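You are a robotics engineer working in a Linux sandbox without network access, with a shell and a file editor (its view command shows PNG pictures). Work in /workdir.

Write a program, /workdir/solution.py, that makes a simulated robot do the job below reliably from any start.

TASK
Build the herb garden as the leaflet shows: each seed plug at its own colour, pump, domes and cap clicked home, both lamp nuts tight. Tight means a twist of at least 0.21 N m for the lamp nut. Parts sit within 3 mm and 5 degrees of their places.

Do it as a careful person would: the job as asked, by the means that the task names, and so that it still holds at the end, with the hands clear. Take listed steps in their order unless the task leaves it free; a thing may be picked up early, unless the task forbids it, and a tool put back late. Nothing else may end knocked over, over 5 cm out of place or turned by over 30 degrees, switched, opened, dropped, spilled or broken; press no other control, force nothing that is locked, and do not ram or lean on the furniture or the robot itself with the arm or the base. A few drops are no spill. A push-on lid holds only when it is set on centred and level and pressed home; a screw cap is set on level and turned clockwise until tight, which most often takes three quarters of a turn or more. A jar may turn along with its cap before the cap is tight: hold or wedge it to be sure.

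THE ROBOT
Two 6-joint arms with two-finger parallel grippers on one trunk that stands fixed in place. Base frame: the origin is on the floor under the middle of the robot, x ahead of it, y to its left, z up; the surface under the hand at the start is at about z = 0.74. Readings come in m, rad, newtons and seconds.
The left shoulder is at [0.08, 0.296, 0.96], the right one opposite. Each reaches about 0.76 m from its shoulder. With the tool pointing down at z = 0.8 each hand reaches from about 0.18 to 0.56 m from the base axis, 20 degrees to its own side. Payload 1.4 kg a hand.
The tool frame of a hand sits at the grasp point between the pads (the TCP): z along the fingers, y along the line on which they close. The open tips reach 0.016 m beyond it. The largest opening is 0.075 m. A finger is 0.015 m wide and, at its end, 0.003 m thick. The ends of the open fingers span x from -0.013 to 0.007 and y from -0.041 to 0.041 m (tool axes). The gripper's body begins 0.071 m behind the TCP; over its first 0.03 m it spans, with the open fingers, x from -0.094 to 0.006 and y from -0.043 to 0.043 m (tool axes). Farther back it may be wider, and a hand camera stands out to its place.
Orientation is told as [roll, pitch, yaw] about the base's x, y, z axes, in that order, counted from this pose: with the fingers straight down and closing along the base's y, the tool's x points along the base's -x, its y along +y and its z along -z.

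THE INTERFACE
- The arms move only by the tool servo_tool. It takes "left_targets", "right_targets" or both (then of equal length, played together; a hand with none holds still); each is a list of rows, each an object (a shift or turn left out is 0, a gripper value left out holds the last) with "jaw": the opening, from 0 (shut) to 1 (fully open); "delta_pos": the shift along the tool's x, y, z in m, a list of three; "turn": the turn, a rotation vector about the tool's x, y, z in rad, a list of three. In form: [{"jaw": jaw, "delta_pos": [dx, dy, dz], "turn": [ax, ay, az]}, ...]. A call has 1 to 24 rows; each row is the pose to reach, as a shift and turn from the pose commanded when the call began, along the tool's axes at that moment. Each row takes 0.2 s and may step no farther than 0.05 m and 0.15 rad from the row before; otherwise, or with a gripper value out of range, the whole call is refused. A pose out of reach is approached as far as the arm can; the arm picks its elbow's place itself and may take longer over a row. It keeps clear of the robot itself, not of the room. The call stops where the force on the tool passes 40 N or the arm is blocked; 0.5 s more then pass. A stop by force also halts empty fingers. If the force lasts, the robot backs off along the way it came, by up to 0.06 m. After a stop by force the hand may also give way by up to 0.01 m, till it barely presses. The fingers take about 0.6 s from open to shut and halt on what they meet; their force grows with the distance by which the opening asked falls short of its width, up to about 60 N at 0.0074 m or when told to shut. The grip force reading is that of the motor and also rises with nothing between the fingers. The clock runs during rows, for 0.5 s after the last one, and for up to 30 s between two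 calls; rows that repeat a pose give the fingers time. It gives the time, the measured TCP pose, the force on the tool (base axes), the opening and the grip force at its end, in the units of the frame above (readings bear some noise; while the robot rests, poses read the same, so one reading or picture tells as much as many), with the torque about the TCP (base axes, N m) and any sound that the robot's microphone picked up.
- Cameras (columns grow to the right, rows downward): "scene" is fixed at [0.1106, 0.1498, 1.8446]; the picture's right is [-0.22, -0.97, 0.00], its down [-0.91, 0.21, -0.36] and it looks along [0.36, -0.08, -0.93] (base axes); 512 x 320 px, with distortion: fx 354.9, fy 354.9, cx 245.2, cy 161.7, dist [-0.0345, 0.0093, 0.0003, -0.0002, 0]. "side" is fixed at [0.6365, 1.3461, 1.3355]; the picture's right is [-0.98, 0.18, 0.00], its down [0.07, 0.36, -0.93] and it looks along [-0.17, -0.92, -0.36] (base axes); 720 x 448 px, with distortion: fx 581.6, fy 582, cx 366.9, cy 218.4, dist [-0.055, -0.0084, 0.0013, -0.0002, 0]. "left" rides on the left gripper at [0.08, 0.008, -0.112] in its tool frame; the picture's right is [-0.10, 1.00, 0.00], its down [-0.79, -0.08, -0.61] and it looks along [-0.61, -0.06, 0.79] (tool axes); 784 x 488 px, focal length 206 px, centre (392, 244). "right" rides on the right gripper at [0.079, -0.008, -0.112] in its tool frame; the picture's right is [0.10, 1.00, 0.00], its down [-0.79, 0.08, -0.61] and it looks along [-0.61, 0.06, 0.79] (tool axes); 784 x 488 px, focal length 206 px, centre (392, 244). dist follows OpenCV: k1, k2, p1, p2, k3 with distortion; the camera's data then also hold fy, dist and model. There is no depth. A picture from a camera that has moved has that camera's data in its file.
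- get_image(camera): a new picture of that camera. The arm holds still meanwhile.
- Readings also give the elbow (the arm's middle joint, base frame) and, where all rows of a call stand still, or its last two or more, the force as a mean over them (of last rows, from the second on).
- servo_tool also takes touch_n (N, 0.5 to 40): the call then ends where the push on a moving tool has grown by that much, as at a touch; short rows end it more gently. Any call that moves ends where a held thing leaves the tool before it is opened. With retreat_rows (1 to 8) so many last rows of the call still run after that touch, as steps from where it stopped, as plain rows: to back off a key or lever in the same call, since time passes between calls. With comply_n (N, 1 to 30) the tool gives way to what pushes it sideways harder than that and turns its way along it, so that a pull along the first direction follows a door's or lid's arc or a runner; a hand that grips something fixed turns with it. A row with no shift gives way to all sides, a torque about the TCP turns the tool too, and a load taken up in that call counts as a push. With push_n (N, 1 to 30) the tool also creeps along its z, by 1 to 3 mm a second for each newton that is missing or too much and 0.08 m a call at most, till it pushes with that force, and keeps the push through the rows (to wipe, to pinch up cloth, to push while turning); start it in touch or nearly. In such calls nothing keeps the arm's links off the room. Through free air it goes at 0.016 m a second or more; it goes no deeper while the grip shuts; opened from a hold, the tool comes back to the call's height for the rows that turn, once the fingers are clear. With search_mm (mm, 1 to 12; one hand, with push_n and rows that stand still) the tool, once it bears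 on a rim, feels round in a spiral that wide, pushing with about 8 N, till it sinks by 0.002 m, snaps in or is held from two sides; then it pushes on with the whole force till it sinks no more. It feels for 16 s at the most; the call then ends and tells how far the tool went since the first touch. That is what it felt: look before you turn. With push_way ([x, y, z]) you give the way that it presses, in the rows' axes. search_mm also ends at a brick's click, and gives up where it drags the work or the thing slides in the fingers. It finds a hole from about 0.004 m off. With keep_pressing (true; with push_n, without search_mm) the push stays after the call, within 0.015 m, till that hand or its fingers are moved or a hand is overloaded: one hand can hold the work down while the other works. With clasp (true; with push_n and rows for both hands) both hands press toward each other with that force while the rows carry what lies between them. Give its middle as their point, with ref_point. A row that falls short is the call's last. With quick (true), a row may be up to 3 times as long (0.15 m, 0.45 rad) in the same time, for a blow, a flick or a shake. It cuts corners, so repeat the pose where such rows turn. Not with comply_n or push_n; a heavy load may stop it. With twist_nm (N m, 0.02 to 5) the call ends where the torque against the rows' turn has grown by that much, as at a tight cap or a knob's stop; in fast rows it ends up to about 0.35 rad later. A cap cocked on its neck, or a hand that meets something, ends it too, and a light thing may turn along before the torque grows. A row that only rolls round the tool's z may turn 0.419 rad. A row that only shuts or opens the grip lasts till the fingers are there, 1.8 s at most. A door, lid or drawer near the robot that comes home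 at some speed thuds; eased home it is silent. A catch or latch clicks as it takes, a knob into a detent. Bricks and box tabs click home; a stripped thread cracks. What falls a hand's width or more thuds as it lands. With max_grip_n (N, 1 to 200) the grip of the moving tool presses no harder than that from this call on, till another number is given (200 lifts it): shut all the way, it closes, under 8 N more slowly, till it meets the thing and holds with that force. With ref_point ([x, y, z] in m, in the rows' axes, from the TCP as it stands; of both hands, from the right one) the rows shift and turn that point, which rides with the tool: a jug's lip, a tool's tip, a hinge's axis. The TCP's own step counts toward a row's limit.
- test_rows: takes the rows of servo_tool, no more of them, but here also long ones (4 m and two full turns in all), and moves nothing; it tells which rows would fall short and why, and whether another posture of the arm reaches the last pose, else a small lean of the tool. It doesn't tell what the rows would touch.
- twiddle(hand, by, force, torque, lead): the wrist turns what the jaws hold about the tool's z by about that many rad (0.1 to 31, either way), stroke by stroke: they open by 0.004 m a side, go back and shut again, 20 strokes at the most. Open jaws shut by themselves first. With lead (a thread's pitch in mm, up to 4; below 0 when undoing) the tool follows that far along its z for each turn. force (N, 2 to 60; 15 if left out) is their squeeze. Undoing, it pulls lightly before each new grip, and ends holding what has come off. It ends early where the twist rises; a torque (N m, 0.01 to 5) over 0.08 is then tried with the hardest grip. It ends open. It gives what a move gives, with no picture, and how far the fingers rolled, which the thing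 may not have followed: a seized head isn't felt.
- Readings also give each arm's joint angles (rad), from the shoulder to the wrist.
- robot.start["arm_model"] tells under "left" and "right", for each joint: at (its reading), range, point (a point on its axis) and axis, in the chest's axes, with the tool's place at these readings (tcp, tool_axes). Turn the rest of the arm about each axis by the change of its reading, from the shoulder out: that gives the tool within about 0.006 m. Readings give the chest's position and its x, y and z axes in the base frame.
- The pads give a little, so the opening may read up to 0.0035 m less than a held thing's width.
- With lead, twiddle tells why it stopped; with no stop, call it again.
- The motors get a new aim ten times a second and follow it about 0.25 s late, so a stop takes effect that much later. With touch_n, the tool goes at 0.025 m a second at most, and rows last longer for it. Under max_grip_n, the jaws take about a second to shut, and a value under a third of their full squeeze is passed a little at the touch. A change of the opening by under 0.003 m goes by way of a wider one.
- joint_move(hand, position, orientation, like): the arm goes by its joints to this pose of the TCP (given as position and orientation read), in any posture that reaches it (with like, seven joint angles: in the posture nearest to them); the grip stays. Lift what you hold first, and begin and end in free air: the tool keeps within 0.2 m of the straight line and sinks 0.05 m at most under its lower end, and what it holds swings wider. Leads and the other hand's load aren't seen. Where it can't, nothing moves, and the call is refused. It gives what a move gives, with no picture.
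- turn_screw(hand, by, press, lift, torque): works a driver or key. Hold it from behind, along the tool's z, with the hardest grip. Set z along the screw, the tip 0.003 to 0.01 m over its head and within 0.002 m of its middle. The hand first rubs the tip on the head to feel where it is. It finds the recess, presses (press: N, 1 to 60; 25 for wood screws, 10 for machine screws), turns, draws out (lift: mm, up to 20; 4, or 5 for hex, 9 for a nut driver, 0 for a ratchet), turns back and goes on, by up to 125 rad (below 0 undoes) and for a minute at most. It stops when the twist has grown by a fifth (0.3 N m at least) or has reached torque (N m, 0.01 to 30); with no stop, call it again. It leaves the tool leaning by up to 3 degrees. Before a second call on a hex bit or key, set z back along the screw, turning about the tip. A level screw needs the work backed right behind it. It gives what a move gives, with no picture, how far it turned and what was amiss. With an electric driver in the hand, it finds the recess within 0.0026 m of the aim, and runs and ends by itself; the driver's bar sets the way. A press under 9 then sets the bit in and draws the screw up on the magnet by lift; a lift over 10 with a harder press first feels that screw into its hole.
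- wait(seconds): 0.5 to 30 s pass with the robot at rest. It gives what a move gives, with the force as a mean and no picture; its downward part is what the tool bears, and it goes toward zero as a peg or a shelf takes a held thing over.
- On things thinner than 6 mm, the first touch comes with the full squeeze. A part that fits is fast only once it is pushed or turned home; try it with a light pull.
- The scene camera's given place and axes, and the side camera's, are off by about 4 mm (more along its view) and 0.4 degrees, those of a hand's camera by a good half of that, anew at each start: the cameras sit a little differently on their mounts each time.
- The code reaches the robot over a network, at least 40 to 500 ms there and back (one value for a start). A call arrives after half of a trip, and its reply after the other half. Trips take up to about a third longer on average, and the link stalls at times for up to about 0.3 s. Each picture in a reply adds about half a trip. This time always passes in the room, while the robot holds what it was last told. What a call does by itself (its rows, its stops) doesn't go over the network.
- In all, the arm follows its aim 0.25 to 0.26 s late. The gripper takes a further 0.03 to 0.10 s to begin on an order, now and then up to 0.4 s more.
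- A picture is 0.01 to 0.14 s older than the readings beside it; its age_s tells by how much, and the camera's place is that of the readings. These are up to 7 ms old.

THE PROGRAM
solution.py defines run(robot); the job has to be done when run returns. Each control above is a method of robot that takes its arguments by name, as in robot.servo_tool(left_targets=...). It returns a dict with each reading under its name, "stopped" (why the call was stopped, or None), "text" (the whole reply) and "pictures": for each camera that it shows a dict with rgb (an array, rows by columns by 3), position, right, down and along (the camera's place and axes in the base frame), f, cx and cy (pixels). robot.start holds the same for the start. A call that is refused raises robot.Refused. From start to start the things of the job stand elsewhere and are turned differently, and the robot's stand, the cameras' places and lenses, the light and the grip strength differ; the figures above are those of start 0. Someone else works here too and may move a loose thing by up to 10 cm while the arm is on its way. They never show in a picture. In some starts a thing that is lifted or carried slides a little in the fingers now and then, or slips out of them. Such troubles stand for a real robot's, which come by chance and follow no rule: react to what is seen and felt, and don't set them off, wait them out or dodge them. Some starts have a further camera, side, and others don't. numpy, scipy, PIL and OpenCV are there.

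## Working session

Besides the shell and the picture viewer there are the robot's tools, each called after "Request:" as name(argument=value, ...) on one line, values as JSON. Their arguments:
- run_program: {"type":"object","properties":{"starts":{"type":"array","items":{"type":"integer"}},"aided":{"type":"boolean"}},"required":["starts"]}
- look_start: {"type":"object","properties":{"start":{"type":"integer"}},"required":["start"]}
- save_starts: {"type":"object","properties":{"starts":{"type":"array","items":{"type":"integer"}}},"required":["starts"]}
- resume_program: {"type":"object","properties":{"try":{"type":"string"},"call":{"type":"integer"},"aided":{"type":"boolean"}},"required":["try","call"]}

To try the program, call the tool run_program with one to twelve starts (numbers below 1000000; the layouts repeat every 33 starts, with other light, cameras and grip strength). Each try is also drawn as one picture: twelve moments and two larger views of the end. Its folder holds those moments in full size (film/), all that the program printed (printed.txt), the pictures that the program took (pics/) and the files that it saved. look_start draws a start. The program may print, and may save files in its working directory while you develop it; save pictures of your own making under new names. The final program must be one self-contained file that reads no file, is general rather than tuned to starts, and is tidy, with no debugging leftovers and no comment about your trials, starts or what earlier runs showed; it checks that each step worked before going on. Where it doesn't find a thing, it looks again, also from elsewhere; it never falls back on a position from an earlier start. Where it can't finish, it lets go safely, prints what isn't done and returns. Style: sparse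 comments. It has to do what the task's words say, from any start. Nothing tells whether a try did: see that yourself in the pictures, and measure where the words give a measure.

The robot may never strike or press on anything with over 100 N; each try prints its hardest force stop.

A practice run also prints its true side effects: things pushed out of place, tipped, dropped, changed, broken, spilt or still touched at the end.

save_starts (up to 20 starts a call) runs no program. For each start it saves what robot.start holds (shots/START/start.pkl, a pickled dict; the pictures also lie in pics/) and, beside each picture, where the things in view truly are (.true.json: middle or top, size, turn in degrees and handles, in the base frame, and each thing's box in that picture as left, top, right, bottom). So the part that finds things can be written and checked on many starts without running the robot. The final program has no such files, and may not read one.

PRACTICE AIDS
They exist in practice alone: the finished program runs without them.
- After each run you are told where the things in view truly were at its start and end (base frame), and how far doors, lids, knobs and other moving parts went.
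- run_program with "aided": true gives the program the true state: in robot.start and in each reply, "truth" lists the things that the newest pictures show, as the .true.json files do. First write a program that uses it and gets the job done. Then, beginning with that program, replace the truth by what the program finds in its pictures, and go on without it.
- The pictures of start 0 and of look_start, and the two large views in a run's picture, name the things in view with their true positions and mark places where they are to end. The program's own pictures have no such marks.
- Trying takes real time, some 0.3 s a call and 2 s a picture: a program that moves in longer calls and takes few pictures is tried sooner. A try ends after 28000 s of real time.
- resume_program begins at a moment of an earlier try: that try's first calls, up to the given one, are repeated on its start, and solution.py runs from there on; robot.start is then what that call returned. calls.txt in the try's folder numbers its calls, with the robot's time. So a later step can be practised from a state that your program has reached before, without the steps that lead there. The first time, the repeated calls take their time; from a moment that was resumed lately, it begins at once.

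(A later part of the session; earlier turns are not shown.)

```bash
cd /workdir && cat src/01_base.py src/02_belief.py src/04_parts.py
```

```text
"""Builds the herb garden with two soft arms, guided by their hand cameras."""
import contextlib
import copy
import functools
import itertools
import os
import weakref
from collections import namedtuple

os.environ.setdefault('OPENBLAS_NUM_THREADS', '1')

import cv2
import numpy as np
from numpy.linalg import inv, norm
from scipy.spatial import ConvexHull

cv2.setNumThreads(1)


# ---------------------------------------------------------------- geometry

MM = 0.001
DEG = np.pi / 180
TABLE = 0.74
EX, EY, EZ = np.eye(3)
DOWN = np.diag([-1.0, 1.0, -1.0])


def unit(v):
    return v / (norm(v, axis=-1, keepdims=True) + 1e-12)


def cross(a, b):
    return a[..., (1, 2, 0)] * b[..., (2, 0, 1)] - a[..., (2, 0, 1)] * b[..., (1, 2, 0)]


def wrap(angle, period=2 * np.pi):
    return (angle + period / 2) % period - period / 2


def rot(vector):
    return cv2.Rodrigues(np.array(vector, float))[0]


def rotvec(R):
    v = np.array([R[2, 1] - R[1, 2], R[0, 2] - R[2, 0], R[1, 0] - R[0, 1]]) / 2
    c = (R[0, 0] + R[1, 1] + R[2, 2] - 1) / 2
    return unit(v) * np.arctan2(norm(v), c) if c > -0.9 else cv2.Rodrigues(R)[0].ravel()


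def rx(angle):
    return rot((angle, 0, 0))


def ry(angle):
    return rot((0, angle, 0))


def rz(angle):
    return rot((0, 0, angle))


def pose(position=(0, 0, 0), R=None):
    T = np.eye(4)
    T[:3, 3] = position
    if R is not None:
        T[:3, :3] = R
    return T


def small(twist):
    return pose(twist[:3], rot(twist[3:]))


def difference(A, B):
    """The shift and turn from pose A to pose B, in A's axes."""
    D = inv(A) @ B
    return np.r_[D[:3, 3], rotvec(D[:3, :3])]


def carry(T, points):
    return points @ T[:3, :3].T + T[:3, 3]


def raised(T, height):
    return pose(EZ * height) @ T


def yaw_of(T):
    return np.arctan2(T[1, 0] - T[0, 1], T[0, 0] + T[1, 1])


def tilt_of(T):
    return np.arccos(np.clip(T[2, 2], -1, 1))


def adjoint(T):
    A = np.zeros((6, 6))
    A[:3, :3] = A[3:, 3:] = T[:3, :3]
    A[:3, 3:] = cross(T[:3, 3], T[:3, :3].T).T
    return A


# ---------------------------------------------------------------- kinematics

SIDES = {'left': 1, 'right': -1}
UPPER_ARM, FOREARM, WRIST = 0.264, np.array([0.245, 0, 0.06]), 0.074
STRAIGHT = np.arctan2(FOREARM[2], FOREARM[0])
TCP = np.array([0.044, 0, 0.1663])
JOINT_LOW = np.array([-2.4, -1.45, 0.63, -1.51, -1.51, -2.03])
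JOINT_HIGH = np.array([2.4, 2.0, 2.95, 1.51, 1.51, 2.03])


def shoulder(side):
    return pose((0.06, 0.3 * SIDES[side], 0.96))


def linkage(q):
    """Tool pose, joint points and joint axes, all from the shoulder."""
    A = rz(q[0])
    P = A @ ry(q[1] + q[2] + q[3] - np.pi)
    R = P @ rx(q[4]) @ rz(q[5]) @ DOWN
    points = np.cumsum([np.zeros(3), 0.02 * A[:, 0], A @ ry(q[1])[:, 2] * UPPER_ARM,
                        A @ ry(q[1] + q[2] - np.pi / 2) @ FOREARM, -WRIST * P[:, 2], np.zeros(3)], axis=0)
    axes = np.array([EZ, A[:, 1], A[:, 1], A[:, 1], P[:, 0], -R[:, 2]])
    return pose(points[5] + R @ TCP, R), points, axes


def forward(q):
    return linkage(q)[0]


def levers(q, point=(0, 0, 0)):
    """How each joint shifts and turns a point that rides with the tool."""
    T, points, axes = linkage(q)
    return np.c_[cross(axes, carry(T, np.array(point)) - points), axes].T


def folded(x, z, pitch):
    """The three parallel joints for a wrist this far out and up and a pitch of the hand, or None."""
    fore = np.hypot(FOREARM[0], FOREARM[2])
    c = (x * x + z * z - UPPER_ARM ** 2 - fore ** 2) / (2 * UPPER_ARM * fore)
    if abs(c) > 1:
        return None
    bend = np.arccos(c)
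    lift = np.arctan2(x, z) - np.arctan2(fore * np.sin(bend), UPPER_ARM + fore * c)
    elbow = bend + STRAIGHT
    return lift, elbow, pitch + np.pi - lift - elbow


def inverse(T):
    """Joint angles for a tool pose from the shoulder, or None if it is too far."""
    w = T[:3, 3] - T[:3, :3] @ TCP
    azimuth = np.arctan2(w[1], w[0])
    M = rz(-azimuth) @ T[:3, :3] @ DOWN
    pitch = np.arctan2(M[0, 2], M[2, 2])
    middle = folded(np.hypot(w[0], w[1]) - 0.02 + WRIST * np.sin(pitch), w[2] + WRIST * np.cos(pitch), pitch)
    return middle and np.array([azimuth, *middle, -np.arcsin(M[1, 2]), np.arctan2(M[1, 0], M[1, 1])])


def lifted(q, height, inward=0):
    """The posture in which the wrist is this much higher and nearer, and drawn in further if need be."""
    x, _, z = linkage(q * (0, 1, 1, 1, 1, 1))[1][3] - 0.02 * EX
    z, reach = min(z + height, max(z, 0.32)), max(0.46, np.hypot(x, z))
    middle = folded(min(max(x - inward, min(x, 0.15)), np.sqrt(reach ** 2 - z ** 2)), z, q[1:4].sum() - np.pi)
    return np.clip([q[0], *middle, *q[4:]], JOINT_LOW, JOINT_HIGH)


def joint_margin(q):
    return -1.0 if q is None else min((q - JOINT_LOW).min(), (JOINT_HIGH - q).min())
# ---------------------------------------------------------------- estimation

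class Belief:
    """One Gaussian over the arms' errors, the camera mounts and the poses of all things."""

    SLOTS = 80

    def __init__(self):
        self.size = 6 * self.SLOTS
        self.P = np.zeros((self.size, self.size))
        self.blocks = weakref.WeakValueDictionary()

    def enrol(self, block):
        slot = next(k for k in range(self.SLOTS) if k not in self.blocks)
        self.blocks[slot] = block
        return slice(6 * slot, 6 * slot + 6)

    def shift(self, step):
        for block in self.blocks.values():
            block.nudge(step[block.at])

    def spread(self, J):
        used = J.any(axis=0)
        return J[:, used] @ self.P[np.ix_(used, used)] @ J[:, used].T

    def gain(self, J, information):
        PJ = self.P @ J.T
        return PJ @ inv(np.eye(len(J)) + information @ J @ PJ), PJ

    def update(self, J, information, pull):
        """Takes in a measurement of J @ state, given in information form."""
        K, PJ = self.gain(J, information)
        change = K @ information @ PJ.T
        self.P -= (change + change.T) / 2
        self.shift(K @ pull)

    def derive(self, block, F, sigma):
        """Makes a block's error F @ state plus fresh noise."""
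        rows = F @ self.P
        own = rows @ F.T + np.diag(np.square(sigma) * np.ones(6))
        self.P[block.at] = rows
        self.P[:, block.at] = rows.T
        self.P[block.at, block.at] = own


class Block:
    """Six uncertain numbers."""

    def __init__(self, belief, sigma, value=(0,) * 6):
        self.belief = belief
        self.at = belief.enrol(self)
        self.value = np.array(value, float)
        self.forget(sigma)

    def forget(self, sigma):
        P = self.belief.P
        P[self.at] = P[:, self.at] = 0
        P[self.at, self.at] = np.diag(np.square(sigma) * np.ones(6))

    def nudge(self, step):
        self.value += step


class Frame(Block):
    """An uncertain pose on a parent frame, or in the room."""

    def __init__(self, belief, T, sigma, parent=None):
        super().__init__(belief, sigma)
        self.local, self.parent = T, parent

    def nudge(self, step):
        self.local = self.local @ small(step)

    @property
    def T(self):
        return self.parent.T @ self.local if self.parent else self.local

    def jacobian(self, parent=None):
        """How the state moves this frame, as a twist in the room's axes."""
        parent = parent or self.parent
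        J = parent.jacobian() if parent else np.zeros((6, self.belief.size))
        J[:, self.at] += adjoint(parent.T @ self.local if parent else self.local)
        return J

    def attach(self, parent):
        T = self.T
        F = adjoint(inv(T)) @ (self.jacobian() - (parent.jacobian() if parent else 0))
        self.belief.derive(self, F, 0)
        self.parent, self.local = parent, inv(parent.T) @ T if parent else T

    def loosen(self, sigma, axes=None):
        """Adds doubt, in the frame's own axes or those of another pose."""
        A = np.eye(6) if axes is None else adjoint(inv(self.T) @ axes)
        self.belief.P[self.at, self.at] += A * np.square(sigma) @ A.T

    def pin(self, T, sigma, axes, anchor=None):
        """Takes in that the frame lies at a pose which is fixed to the room or to an anchor, unless that is absurd."""
        J = adjoint(inv(axes)) @ (self.jacobian() - (anchor.jacobian() if anchor else 0))
        information, miss = np.diag(sigma ** -2), difference(axes, T @ inv(self.T) @ axes)
        likely = miss @ np.linalg.solve(self.belief.spread(J) + np.diag(sigma ** 2), miss) < 30
        if likely:
            self.belief.update(J, information, information @ miss)
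        dbg2('pin', likely, miss / doubt(1, 1))
        return likely


FREE = 1e6


def doubt(shift, turn):
    """Standard deviations of a pose from millimetres and degrees."""
    return np.r_[np.ones(3) * shift * MM, np.ones(3) * turn * DEG]


class ArmModel:
    """How an arm's true pose differs from what its motors read."""

    MIDDLE = np.array([0, 0.4, 1.4, 1.0, 0, 0])
    PLAY = np.array([0.06, 0.06, 0.06, 0.12, 0.12, 0.12]) * DEG
    MASSES = np.triu(np.tile([0, 1.47, 0.98, 0.47, 0.4, 0.55], (6, 1)))

    def __init__(self, belief, side):
        self.belief = belief
        self.base = Frame(belief, shoulder(side) @ pose((0.004, 0, -0.006), ry(-0.012)), doubt(7, 0.35))
        self.offset = Block(belief, np.array([0.5, 1.2, 1.2, 3.5, 2.5, 3.5]) * DEG)
        self.gain = Block(belief, [0.003, 0.006, 0.004, 0.006, 0.006, 0.003], [0, 0, 0, -0.004, -0.005, 0])
        self.sag = Block(belief, [0.003, 0.001, 0.002, 0.004, 0.004, 0], [0.002, 0.0005, 0, 0.004, 0, 0])
        self.backlash = Block(belief, 0.0007, np.array([3.0, 1.0, 0.2, 0.8, 2.2, 1.4]) / 1000)

    def weight(self, q):
        T, points, axes = linkage(q)
        centres = np.array([points[0], points[1:3].mean(0), points[2:4].mean(0), points[4] + 0.05 * axes[4],
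                            points[4], points[4] + 0.08 * T[:3, 2]])
        moments = self.MASSES @ centres - self.MASSES.sum(1)[:, None] * points
        return (axes * cross(moments, -9.81 * EZ)).sum(1)

    def factors(self, q):
        """What each group of errors does to the joints; a nearly stretched arm falls short of its reading."""
        sag = np.diag(self.weight(q))
        sag[1:4, 0] = np.array([-0.49, 1, -0.51]) / max(q[2] - STRAIGHT, 0.3) ** 3
        return [(self.offset, np.eye(6)), (self.gain, np.diag(q - self.MIDDLE)), (self.sag, sag)]

    def error(self, q):
        return sum(factor @ block.value for block, factor in self.factors(q))


class Posture(Block):
    """An arm at one set of readings, with the play that its joints have there."""

    def __init__(self, model, q, drive, before=None):
        super().__init__(model.belief, model.PLAY)
        self.model, self.q = model, q
        self.factors = model.factors(q) + [(model.backlash, -np.diag(drive))]
        if before:
            kept = 0.8 * np.exp(-norm(q - before.q))
            F = np.zeros((6, self.belief.size))
            F[:, before.at] = kept * np.eye(6)
            self.belief.derive(self, F, model.PLAY * np.sqrt(1 - kept ** 2))
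            self.value = kept * before.value

    @property
    def angles(self):
        return self.q + self.value + sum(factor @ block.value for block, factor in self.factors)

    @property
    def T(self):
        return self.model.base.T @ forward(self.angles)

    def jacobian(self):
        _, points, axes = linkage(self.angles)
        columns = adjoint(self.model.base.T) @ np.c_[cross(points, axes), axes].T
        J = self.model.base.jacobian()
        J[:, self.at] = columns
        for block, factor in self.factors:
            J[:, block.at] = columns @ factor
        return J
# ---------------------------------------------------------------- the kit and the hands (mm)

WOOD, WHITE, DARK, TEAL = (130, 99, 66), (180, 179, 173), (55, 55, 54), (62, 142, 138)
GLASS, SOIL, MIRROR = (132, 146, 144), (58, 48, 42), (np.nan,) * 3
HERBS = {'basil': ((62, 124, 66), -118), 'thyme': ((102, 72, 138), -58),
         'dill': ((185, 152, 42), 58), 'chive': ((160, 54, 50), 118)}
POST_X = 166
STORED = np.array([(-42, 0, 8), (42, 0, 8)]) * MM
# A finger in sections: z, x of its back edge, and y of its inner and outer face.
FINGER = np.array([(16, -3.7, 0, 2.6), (-10, -26.6, 0.8, 7.0), (-50, -62, 2.7, 23.2), (-63, -92, 3, 28)])
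OPEN = 0.075


@functools.lru_cache(maxsize=200)
def hand(width):
    """The gripper at an opening, in the tool's axes; of its edges only the outline is kept."""
    solids = [Solid(DARK, Polytope(list(itertools.product((-94, 7), (-43, 43), (-87, -56))), [])),
              Solid(DARK, Round(-215, -86, 57, x=-44))]
    for s, k in itertools.product((-1, 1), range(3)):
        corners = [(x, s * (y + width / MM / 2), z) for z, back, inner, outer in FINGER[k:k + 2]
                   for x in (back, 6.6) for y in (inner, outer)]
        solids.append(Solid(DARK, Polytope(corners, [(0, 4), (3, 7)] if k < 2 else [])))
    return Shape(*solids)


@functools.lru_cache(maxsize=200)
def hand_balls(width):
    """Centres and radii of balls that cover the fingers, the gripper's body and its camera."""
    balls = [(80, 0, -116, 26)] + [(x, 0, -119, 14) for x in (10, 30, 50)]
    balls += [(-44, 0, z, 40) for z in (-120, -155, -190)]
    balls += [(x, y, z, 6) for x in np.linspace(-91, 4, 7) for y in np.linspace(-40, 40, 6) for z in (-60, -84)]
    for z in (16, 11, 5, -2, -10, -19, -29, -40, -52):
        back, inner, outer = (np.interp(z, FINGER[::-1, 0], FINGER[::-1, k]) for k in (1, 2, 3))
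        balls += [(x, s * (y + width / MM / 2), z, 0) for x in np.linspace(back, 6.6, 3 if z > 0 else 5)
                  for y in (inner, outer) for s in (-1, 1)]
    return np.array(balls) * MM


def kit():
    bore, filler, ends = Round(30, 48.9, 27), Round(0, 22.8, 20.4), (-POST_X, POST_X)
    shapes = {
        'tank': Shape(Solid(WHITE, box(368, 119.8, 0, 69.4), [box(294, 107.6, 62, 69.4), box(294, 98, 7, 62)]
                            + [box(17, 17, 40, 69.4, x) for x in ends]),
                      Solid(TEAL, box(46, 38, 7, 13), [box(41.6, 33.6, 7, 13), box(13, 38, 7, 13)]),
                      Solid(TEAL, box(100, 0.2, 20.8, 51, y=-60))),
        'deck': Shape(Solid(DARK, box(291.6, 106, 0, 4.5), [Round(0, 4.5, 31, x=x) for _, x in HERBS.values()]
                            + [filler]),
                      Solid(DARK, Round(4.5, 22.8, 26.6), [filler]),
                      *[Solid(colour, box(48.4, 21.6, 4.5, 4.8, x, -37.4)) for colour, x in HERBS.values()]),
        'basket': Shape(*[Solid(WHITE, Round(*ring), [bore]) for ring in (
            (0, 35.8, 24.5, 30.4), (35.8, 38.8, 42.25), (38.8, 47, 33), (47, 48.9, 33, 31.7))], smooth=True),
        'dome': Shape(Solid(GLASS, Round(0, 28.6, 39.8)), Solid(GLASS, Round(28.6, 33.6, 39.8, 33.8))),
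        'cap': Shape(Solid(TEAL, Round(0, 17.9, 35.4)), Solid(TEAL, Round(17.9, 20.8, 35.4, 31.5))),
        'nut': Shape(Solid(DARK, Round(0, 11.4, 30.6)), Solid(DARK, Round(11.4, 15.1, 30.6, 26))),
        'pump': Shape(Solid(DARK, box(39.7, 31.7, 0, 27.6)), Solid(DARK, Round(27.6, 35.5, 7.2))),
        'bar': Shape(Solid(WHITE, box(368, 48, 0, 15.7), [Round(0, 15.7, 10, x=x) for x in ends]),
                     Solid(TEAL, box(279.4, 15.6, 15.7, 15.9))),
        'post': Shape(Solid(MIRROR, box(15.8, 15.8, 0, 149.7)), Solid(MIRROR, Round(149.7, 174.5, 7.4))),
        'rack': Shape(Solid(WOOD, box(251, 52, 6, 19.5), [Round(6, 19.5, 23.4, x=x) for x in (-90, -30, 30, 90)]),
                      Solid(WOOD, box(320, 52, 0, 6))),
        'holder': Shape(Solid(WOOD, box(150, 50, 0, 8)),
                        *[Solid(WOOD, box(30, 30, 8, 29, x), [box(18.4, 18.4, 8, 29, x)]) for x in (-42, 42)]),
        'leaflet': Shape(Solid(WHITE, Polytope([(x + d, y, z) for x, z in ((0, 0), (150, 260))
                                                for d in (0, 3) for y in (-210, 210)]))),
    }
    shapes['stand'] = Shape(*shapes['holder'].solids, *[Solid(MIRROR, body) for x in (-42, 42) for body in (
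        box(15.8, 15.8, 8, 157.7, x), Round(157.7, 182.5, 7.4, x=x))])
    for herb, (colour, _) in HERBS.items():
        shapes[herb] = Shape(Solid(SOIL, Round(0, 41.3, 18.7, 24)), Solid(colour, Round(41.3, 59, 24)))
    return shapes


SHAPES = kit()
SMALL = ('basket', 'dome', 'cap', 'nut', 'pump', *HERBS)
KINDS = ('tank', 'deck', 'bar', 'post', 'rack', *SMALL)
COUNTS = {'basket': 4, 'dome': 4, 'post': 2, 'nut': 2}
WEIGHTS = {'deck': 1.7, 'pump': 0.6, 'post': 1.0, 'bar': 1.2}
# The turn about its own z after which a part looks the same; round parts are not listed.
SYMMETRY = {'tank': 360, 'deck': 360, 'leaflet': 360, 'bar': 180, 'pump': 180, 'rack': 180, 'holder': 180,
            'stand': 180, 'post': 90}
# The turns from upright in which a part comes to rest once it has tipped over.
TIPPED = {**dict.fromkeys(HERBS, [ry(86.4 * DEG)]), **dict.fromkeys(('dome', 'cap', 'nut', 'post'), [ry(90 * DEG)]),
          'basket': [ry(76 * DEG)], 'pump': [ry(90 * DEG), rx(90 * DEG)]}


def resting(kind, R):
    """A part's pose on the plane z = 0, turned by R, with its middle over the origin."""
    shape = SHAPES[kind]
    return pose((*-(R @ shape.centre)[:2], -(shape.corners @ R[2]).min()), R)


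def levelled(kind, T):
    """The nearest pose in which a part lies still on a level floor."""
    ups = [R[2] for R in [np.eye(3)] + TIPPED.get(kind, [])]
    if kind not in SYMMETRY:
        ups = [np.r_[unit(T[2, :2]) * norm(up[:2]), up[2]] for up in ups]
    up = max(ups, key=lambda up: up @ T[2, :3])
    middle = pose(carry(T, SHAPES[kind].centre))
    return middle @ pose(R=rot(cross(T[:3, :3] @ up, EZ))) @ inv(middle) @ T
```

```bash
cd /workdir && cat src/03_solids.py src/05_view.py src/06_calib.py
```

```text
# ---------------------------------------------------------------- shapes

def line(a, b):
    """Edge samples, each a point and the stretch of edge that it stands for."""
    n = int(np.clip(norm(b - a) / (1.5 * MM), 1, 60))
    return np.c_[a + np.outer((np.arange(n) + 0.5) / n, b - a), np.tile((b - a) / n, (n, 1))]


class Polytope:
    """The convex hull of some corners."""

    def __init__(self, corners, pairs=None):
        self.corners = np.array(corners, float) * MM
        self.planes = np.unique(ConvexHull(self.corners).equations.round(7), axis=0)
        if pairs is None:
            on = np.abs(self.corners @ self.planes[:, :3].T + self.planes[:, 3]) < 1e-6
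            pairs = np.argwhere(np.triu(on.astype(int) @ on.T, 1) >= 2)
        self.samples = np.vstack([np.zeros((0, 6))] + [line(self.corners[i], self.corners[j]) for i, j in pairs])

    def edges(self, eye):
        return self.samples

    def span(self, eye, rays):
        """Where rays enter and leave, and how far the faces there look up."""
        slope = self.planes[:, :3] @ rays.T + 1e-15
        t = -(self.planes[:, :3] @ eye + self.planes[:, 3])[:, None] / slope
        enter, leave = np.where(slope < 0, t, -9), np.where(slope > 0, t, 9)
        return enter.max(0), leave.min(0), self.planes[enter.argmax(0), 2], self.planes[leave.argmin(0), 2]

    def distance(self, points, topless=False):
        planes = self.planes[self.planes[:, 2] < 0.99] if topless else self.planes
        return (planes[:, :3] @ points.T + planes[:, 3:]).max(0)


class Round:
    """An upright cylinder or cone."""

    def __init__(self, low, high, width, top_width=None, x=0):
        self.z = np.array([low, high]) * MM
        self.r = np.array([width, top_width or width]) * MM / 2
        self.centre = EX * x * MM
        self.flare = (self.r[1] - self.r[0]) / (self.z[1] - self.z[0])
        n = int(np.clip(self.r.max() * 4000, 16, 80))
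        turn = np.arange(n) * 2 * np.pi / n
        out = np.c_[np.cos(turn), np.sin(turn), 0 * turn]
        self.samples = np.vstack([np.c_[self.centre + r * out + z * EZ, cross(EZ, out) * r * turn[1]]
                                  for r, z in zip(self.r, self.z)])
        self.corners = self.samples[:, :3]

    def edges(self, eye):
        x, y, z = eye - self.centre
        c = (self.r[0] + self.flare * (z - self.z[0])) / (np.hypot(x, y) + 1e-9)
        limbs = []
        for turn in np.arctan2(y, x) + np.arccos(c) * np.array([-1, 1]) if abs(c) < 1 else ():
            limbs.append(line(*(self.centre + np.c_[self.r * np.cos(turn), self.r * np.sin(turn), self.z])))
        return np.vstack([self.samples] + limbs)

    def span(self, eye, rays):
        x, y, z = eye - self.centre
        dx, dy, dz = rays.T + 1e-15
        radius, growth = self.r[0] + self.flare * (z - self.z[0]), self.flare * dz
        a, b = dx * dx + dy * dy - growth ** 2, x * dx + y * dy - radius * growth
        root = np.sqrt(np.maximum(b * b - a * (x * x + y * y - radius ** 2), 0))
        enter = np.where((a < 0) & (growth < 0), -9, (-b - root) / a)
        leave = np.where((a < 0) & (growth > 0), 9, (-b + root) / a)
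        ends = (self.z[:, None] - z) / dz
        first, last, side = ends.min(0), ends.max(0), -self.flare / np.hypot(1, self.flare)
        return (np.maximum(enter, first), np.minimum(leave, last),
                np.where(first > enter, -np.sign(dz), side), np.where(last < leave, np.sign(dz), side))

    def distance(self, points, topless=False):
        x, y, z = (points - self.centre).T
        side = (np.hypot(x, y) - self.r[0] - self.flare * (z - self.z[0])) / np.hypot(1, self.flare)
        return np.maximum(side, self.z[0] - z if topless else np.maximum(self.z[0] - z, z - self.z[1]))


def box(length, width, low, high, x=0, y=0):
    return Polytope(list(itertools.product((x - length / 2, x + length / 2),
                                           (y - width / 2, y + width / 2), (low, high))))


Solid = namedtuple('Solid', 'colour body pockets', defaults=[()])


class Shape:
    """Coloured convex solids with pockets cut into them."""

    def __init__(self, *solids, smooth=False):
        self.solids, self.smooth = solids, smooth
        self.pieces = list(dict.fromkeys(p for s in solids for p in (s.body, *s.pockets)))
        self.corners = np.vstack([s.body.corners for s in solids])
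        self.low, self.high = self.corners.min(0), self.corners.max(0)
        self.centre = (self.low + self.high) / 2
        self.radius = norm(self.corners - self.centre, axis=1).max()
        self.levers = norm((self.high - self.centre) * (1 - np.eye(3)), axis=1)
        self.millimetre = MM / np.r_[1, 1, 1, self.levers]

    def points(self):
        """Points about 6 mm apart on its edges."""
        points = np.vstack([self.corners] + [s.body.edges(EX)[:, :3] for s in self.solids])
        return points[np.unique((points / (6 * MM)).round(), axis=0, return_index=True)[1]]

    def edges(self, eye):
        return np.vstack([piece.edges(eye) for piece in self.pieces])

    def cast(self, eye, rays):
        """Depth and shaded colour of what each ray meets."""
        depth, colour = np.full(len(rays), 9.0), np.zeros((len(rays), 3))
        spans = {piece: piece.span(eye, rays) for piece in self.pieces}
        for solid in self.solids:
            t, end, up, _ = spans[solid.body]
            for pocket in solid.pockets:
                enter, leave, _, floor = spans[pocket]
                within = (enter < t + 1e-6) & (t < leave)
                t, up = np.where(within, leave, t), np.where(within, -floor, up)
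            hit = (t > 0) & (t < end - 1e-6) & (t < depth)
            depth[hit] = t[hit]
            colour[hit] = np.outer(0.88 + 0.1 * up[hit], solid.colour)
        return depth, colour

    def distance(self, points):
        return np.min([np.max([s.body.distance(points)] + [-p.distance(points, True) for p in s.pockets], axis=0)
                       for s in self.solids], axis=0)
# ---------------------------------------------------------------- pictures

Posed = namedtuple('Posed', 'T shape')
Match = namedtuple('Match', 'T support amount surprise information pull', defaults=[0] * 5)
SEEN, SURPRISING = 0.45, 25
VIVID = np.float32(2 * np.eye(3) - 1 / 3)


def cast(scene, eye, rays):
    """Depth, colour and index of what each ray meets; the colour of the room is unknown."""
    depth, colour, owner = np.full(len(rays), 8.0), np.full((len(rays), 3), np.nan), np.full(len(rays), -1)
    centres = np.reshape([carry(T, shape.centre) for T, shape in scene], (-1, 3)) - eye
    gap = (centres ** 2).sum(1) - [shape.radius ** 2 for _, shape in scene]
    towards = centres @ rays.T > np.where(gap > 0, np.sqrt(np.abs(gap)), -9)[:, None]
    for k in np.flatnonzero(towards.any(1)):
        (T, shape), near = scene[k], np.flatnonzero(towards[k])
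        origin, local = (eye - T[:3, 3]) @ T[:3, :3], rays[near] @ T[:3, :3] + 1e-12
        low, high = (shape.low - origin) / local, (shape.high - origin) / local
        boxed = np.minimum(low, high).max(1) < np.minimum(np.maximum(low, high).min(1), depth[near])
        if boxed.any():
            t, c = shape.cast(origin, local[boxed])
            closer = t < depth[near[boxed]]
            hit = near[boxed][closer]
            depth[hit], colour[hit], owner[hit] = t[closer], c[closer], k
    return depth, colour, owner


class View:
    """A hand camera's picture, tied to the posture in which it was taken."""

    def __init__(self, arm, other, picture):
        self.arm, self.posture = arm, arm.posture
        self.hands = [(each.posture, hand(each.width)) for each in (arm, other)]
        self.rgb = np.ascontiguousarray(picture['rgb'], np.uint8)
        self.focal = picture['f']
        self.middle = np.array([picture['cx'], picture['cy']]) - 0.5
        self.lens = np.array([[self.focal, 0, self.middle[0]], [0, self.focal, self.middle[1]], [0, 0, 1]])

    @property
    def T(self):
        return self.posture.T @ self.arm.camera.local

    def jacobian(self):
        return self.arm.camera.jacobian(self.posture)

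    def robot(self):
        return [Posed(posture.T, shape) for posture, shape in self.hands]

    def hidden(self):
        mask, (T, shape) = np.zeros(self.rgb.shape[:2], np.uint8), self.robot()[0]
        for solid in shape.solids:
            corners = carry(inv(self.T) @ T, solid.body.corners)
            if corners[:, 2].max() > 0.05:
                corners[:, 2] = np.maximum(corners[:, 2], 0.01)
                cv2.fillConvexPoly(mask, cv2.convexHull(self.pixels(corners).astype(np.int32)), 1)
        return cv2.dilate(mask, np.ones((11, 11), np.uint8)) > 0

    def pixels(self, points):
        """Projects points given in the camera's axes."""
        return points[..., :2] / np.maximum(points[..., 2:], 1e-4) * self.focal + self.middle

    def rays(self, pixels):
        flat = (pixels - self.middle) / self.focal
        return unit(np.concatenate([flat, np.ones_like(flat[..., :1])], axis=-1))

    def contains(self, pixels):
        return (np.abs(pixels - self.middle) < self.middle - 4).all(-1)

    def shows(self, T, shape):
        return self.contains(self.pixels(carry(inv(self.T) @ T, np.vstack([shape.centre, shape.corners])))).any()

    def colours(self, pixels):
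        return cv2.remap(self.rgb, pixels.astype(np.float32), None, cv2.INTER_LINEAR,
                         borderMode=cv2.BORDER_REPLICATE) * self.arm.balance


class Outline:
    """The edges that a view should show of one shape, with the step in colour across each."""

    def __init__(self, view, T, shape, others):
        self.view, camera = view, view.T
        self.to_camera = inv(camera)
        self.samples = shape.edges(carry(inv(T), camera[:3, 3]))
        points, pixels, normals, length = self.project(T)
        run = np.cumsum(length * view.contains(pixels))
        kept = np.diff(run // max(2.5, run[-1] / 700), prepend=0) > 0
        probes = pixels[kept] + normals[kept] * np.reshape([-1.6, -0.1, 0.1, 1.6], (4, 1, 1))
        depth, colour, owner = cast([Posed(T, shape)] + others, camera[:3, 3],
                                    view.rays(probes.reshape(-1, 2)) @ camera[:3, :3].T)
        depth, colour, owner = depth.reshape(4, -1), colour.reshape(4, -1, 3) @ VIVID, owner.reshape(4, -1)
        behind = depth / norm(points[kept], axis=1) - 1
        step = colour[2] - colour[1]
        crowded = np.maximum(norm(colour[0] - colour[1], axis=1), norm(colour[3] - colour[2], axis=1))
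        contour = behind[1:3].max(0) > 0.01
        seen = ((behind[1:3].max(0) > -0.003) & ((owner == 0) | (behind > -0.02)).all(0) & (owner[1:3] == 0).any(0)
                & ~(crowded > 15 + 0.6 * norm(step, axis=1)) & (contour | (not shape.smooth)))
        self.index = np.flatnonzero(kept)[seen]
        self.samples, self.step = self.samples[self.index], step[seen]
        self.contrast = norm(self.step, axis=1)
        shading = 0.1 * (norm(colour[1], axis=1) * contour)[seen]
        self.weight = np.clip(np.nan_to_num(self.contrast + shading, nan=60) / 80, 0.1, 1)

    def project(self, T):
        C = self.to_camera @ T
        points = carry(C, self.samples[:, :3])
        pixels = self.view.pixels(points)
        along = self.view.pixels(points + self.samples[:, 3:] @ C[:3, :3].T) - pixels
        return points, pixels, unit(along)[:, ::-1] * (1, -1), norm(along, axis=1)

    def sensitivity(self, T):
        """Pixels by which each sample moves across its edge for a small change of the pose."""
        points, _, normals, _ = self.project(T)
        slope = np.c_[normals, -(normals * points[:, :2]).sum(1) / points[:, 2]] * self.view.focal / points[:, 2:]
        slope = slope @ (self.to_camera @ T)[:3, :3]
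        return np.c_[slope, cross(self.samples[:, :3], slope)]

    def peaks(self, T, reach):
        """Strength (0 to 1) and exact place of the picture's edges along each sample's normal."""
        _, pixels, normals, _ = self.project(T)
        offsets = np.arange(-reach - 2, reach + 3)
        track = pixels[:, None] + offsets[:, None] * normals[:, None]
        strip = sum(self.view.colours(track + side * normals[:, None, ::-1] * (1, -1)) for side in (-1, 0, 1))
        slope = (strip[:, 2:] - strip[:, :-2]) @ VIVID / 6
        size, signed = norm(slope, axis=2), (slope @ unit(np.nan_to_num(self.step))[:, :, None])[..., 0]
        response = np.where((self.contrast > 50)[:, None], np.maximum(1.5 * signed - 0.5 * size, 0), size)
        before, here, after = response[:, :-2], response[:, 1:-1], response[:, 2:]
        floor = 3.2 + 0.04 * np.nan_to_num(self.contrast, nan=20)[:, None]
        strength = ((here > before) & (here >= after)) * here ** 3 / (here ** 3 + floor ** 3)
        return strength, offsets[2:-2] + np.clip((after - before) / (np.abs(4 * here - 2 * before - 2 * after) + 1e-6), -1, 1)


DRAWS = np.random.default_rng(1).normal(size=(1200, 6))


def search(J, strength, weight, lengthwise):
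    """The whitened change of pose that lays most samples onto edges; few of them fix it lengthwise."""
    spread, reach = np.median(norm(J, axis=1)), strength.shape[1] // 2
    offsets, draws = np.arange(2 * reach + 1), DRAWS[:1200 if spread > 3 else 300]
    cloud = 1.3 * draws
    for scale in (0.25, 0.1, 0.04, 0.02):
        blur = max(0.8, scale * spread)
        table = np.minimum(strength @ np.exp(-((offsets - offsets[:, None]) / blur) ** 2 / 2), 1)
        cells = np.clip(cloud @ J.T + reach + 0.5, 0, 2 * reach).astype(int) + np.arange(len(J)) * len(offsets)
        score = table.take(cells) @ weight / weight.sum() - 0.006 * (cloud ** 2).sum(1)
        best = cloud[np.argsort(-score)[:10]]
        cloud = np.tile(best, (30, 1)) + scale * DRAWS[-300:]
        cloud = np.vstack([cloud, best[0] + np.outer(np.linspace(-3, 3, 61), lengthwise)])
    return best[0]


def fit(views, T, shape, covariance, others):
    """Lays a shape onto the edges in the views, starting from an uncertain pose."""
    values, axes = np.linalg.eigh(covariance)
    L, z, drawn = axes * np.sqrt(np.maximum(values, 0)), np.zeros(6), None
    for stage in range(3):
        now = T @ small(L @ z)
        if drawn is None or np.abs(J @ (z - drawn)).mean() > 1:
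            outlines = [Outline(view, now, shape, [p for p in view.robot() if p.shape is not shape] + others)
                        for view in views]
            outlines, drawn = [o for o in outlines if len(o.samples)], z
            if sum(o.weight.sum() for o in outlines) < 4:
                return Match(T)
        full = np.vstack([o.sensitivity(now) for o in outlines])
        J, weight = full @ L, np.concatenate([o.weight for o in outlines])
        reach = int(np.clip(3 * norm(J, axis=1).max() + 1, 3, 45)) if stage == 0 else 3
        strength, place = map(np.vstack, zip(*[o.peaks(now, reach) for o in outlines]))
        if stage == 0:
            lengthwise = unit(np.linalg.pinv(L, 1e-6)[:, shape.levers.argmin()])
            z = search(J, strength, weight, lengthwise) if reach > 4 else z
            continue
        start = z
        for sigma in (1.3, 1.0, 0.8) if stage == 1 else (0.8, 0.7, 0.7):
            miss = place - (J @ (z - start))[:, None]
            share = strength * np.exp(-(miss / sigma) ** 2 / 2)
            share *= (weight / (0.2 + share.sum(1)) / 0.5 ** 2)[:, None]
            firmness, force = share.sum(1), (share * place).sum(1)
            z = start + np.linalg.solve(J.T * firmness @ J + np.eye(6), J.T @ force - start)
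    support = (strength * np.exp(-(miss / 1.2) ** 2 / 2)).max(1) @ weight / weight.sum()
    # Bright faces seem to swell or shrink; that is solved for and dropped.
    full = np.c_[full, np.concatenate([np.tanh(np.nan_to_num(o.step).sum(1) / 100) for o in outlines])]
    H, b = full.T * firmness @ full, full.T @ force
    swell = H[:6, 6] / (H[6, 6] + 1 / 0.15 ** 2)
    information, pull = H[:6, :6] - np.outer(swell, H[6, :6]), b[:6] - swell * b[6]
    return Match(T @ small(L @ z), support, weight.sum(), z @ z, information, pull + information @ L @ start)


def observe(view, T, jacobian, shape, others, least=SEEN):
    """Measures one shape in one view and, if it is there, corrects the belief."""
    belief = view.posture.belief
    J = adjoint(inv(T)) @ (jacobian - view.jacobian())
    jitter = 0.1 + 150 * norm(T[:3, 3] - view.T[:3, 3]) / view.focal
    noise = np.diag((jitter * shape.millimetre) ** 2)
    match = fit([view], T, shape, 2 * belief.spread(J) + noise, others)
    if match.surprise > SURPRISING:
        return match._replace(support=0)
    if match.support > least:
        damping = inv(np.eye(6) + match.information @ noise)
        belief.update(J, damping @ match.information, damping @ match.pull)
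    return match
# ---------------------------------------------------------------- calibration

def calibrate_mount(views):
    """Places a camera on its hand by the gripper's outline, which all its pictures share."""
    view = copy.copy(views[-1])
    view.rgb = np.mean([v.rgb for v in views], axis=0).astype(np.uint8)
    posture, shape = view.hands[0]
    for _ in range(2):
        observe(view, posture.T, posture.jacobian(), shape, [])


def balance_colours(views):
    """Scales a camera's colours so that the table's wood looks as it should."""
    table = np.array(list(itertools.product(np.linspace(0.33, 0.75, 20), np.linspace(-0.55, 0.55, 50), [TABLE])))
    seen = []
    for view in views:
        pixels = view.pixels(carry(inv(view.T), table))
        columns, rows = pixels[view.contains(pixels)].astype(int).T
        seen.extend(view.rgb[rows, columns])
    seen = np.float32(seen)
    views[0].arm.balance = np.float32(WOOD / np.median(seen[seen[:, 0] > 1.4 * seen[:, 2]], axis=0))


def features(view):
    """Rays and descriptors of spots, found on the picture as projected onto three fixed planes."""
    sift = cv2.SIFT_create(900, contrastThreshold=0.012, enable_precise_upscale=True)
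    grey = cv2.cvtColor(view.rgb, cv2.COLOR_RGB2GRAY)
    plane = np.array([[270, 0, 400], [0, 270, 400], [0, 0, 1.0]])
    rows, columns = np.indices(grey.shape)
    found = []
    for pitch in (0, 50 * DEG, 90 * DEG):
        to_camera = view.T[:3, :3].T @ ry(-pitch) @ DOWN @ inv(plane)
        H = inv(view.lens @ to_camera)
        free = ~view.hidden & (H[2, 0] * columns + H[2, 1] * rows + H[2, 2] > 0)
        image = cv2.warpPerspective(grey, H, (800, 800))
        mask = cv2.erode(cv2.warpPerspective(free.astype(np.uint8), H, (800, 800)), np.ones((9, 9), np.uint8))
        spots = list({spot.pt: spot for spot in sift.detect(image, mask) if spot.size < 12}.values())
        for spot in spots:
            spot.angle = 0
        spots, codes = sift.compute(image, spots)
        if len(spots) < 3:
            found.append(None)
            continue
        rays = unit(np.array([(*spot.pt, 1) for spot in spots]) @ to_camera.T)
        found.append((rays, np.sqrt(codes / codes.sum(1, keepdims=True))))
    return found


def matched_rays(first, second):
    pairs = [np.zeros((0, 6))]
    for a, b in zip(first, second):
        if a and b:
            gap = 2 - 2 * a[1] @ b[1].T
            best, two = gap.argmin(1), np.partition(gap, 1, axis=1)
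            good = (two[:, 0] < np.minimum(0.55 * two[:, 1], 0.12)) & (gap.argmin(0)[best] == np.arange(len(best)))
            pairs.append(np.c_[a[0][good], b[0][best[good]]])
    return np.vstack(pairs)


def calibrate(belief, views):
    """Finds the arms' errors for which the rays to matched spots meet. Returns where they meet."""
    found = [features(view) for view in views]
    pairs = [(i, j, matched_rays(found[i], found[j])) for i, j in itertools.combinations(range(len(views)), 2)]
    pairs = [pair for pair in pairs if len(pair[2]) >= 10]
    total = np.zeros(belief.size)
    for tolerance in np.r_[np.geomspace(0.06, 0.0015, 14), [0.0015] * 4]:
        poses = [view.T for view in views]
        information, pull, points = np.zeros((6 * len(views),) * 2), np.zeros(6 * len(views)), []
        for i, j, rays in pairs:
            A, B = poses[i], poses[j]
            a, b, base = rays[:, :3] @ A[:3, :3].T, rays[:, 3:] @ B[:3, :3].T, B[:3, 3] - A[:3, 3]
            across_a, across_b = cross(base, a), cross(base, b)
            scale = np.sqrt(((across_a ** 2).sum(1) + (across_b ** 2).sum(1)) / 2)[:, None]
            miss = (across_a * b).sum(1, keepdims=True) / scale
            by_base = (cross(a, b) - miss * (cross(a, across_a) + cross(b, across_b)) / (2 * scale)) / scale
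            by_twist = np.c_[by_base, cross(b, across_a) / scale + cross(B[:3, 3], by_base)]
            J, at = np.c_[-by_twist, by_twist], np.r_[6 * i:6 * i + 6, 6 * j:6 * j + 6]
            weighted = J / (0.003 * (1 + (miss / (2 * tolerance)) ** 2)) ** 2
            information[np.ix_(at, at)] += weighted.T @ J
            pull[at] -= weighted.T @ miss[:, 0]
            normal = cross(a, b)
            sure = (np.abs(miss[:, 0]) < 0.002) & (norm(normal, axis=1) > 0.2)
            points.extend((A[:3, 3] + a * ((across_b * normal).sum(1) / (normal ** 2).sum(1))[:, None])[sure])
        J = np.vstack([view.jacobian() for view in views])
        step = belief.gain(J, information)[0] @ (pull + information @ J @ total) - total
        belief.shift(step)
        total += step
    belief.update(J, information, 0 * pull)
    return np.reshape(points, (-1, 3))
```

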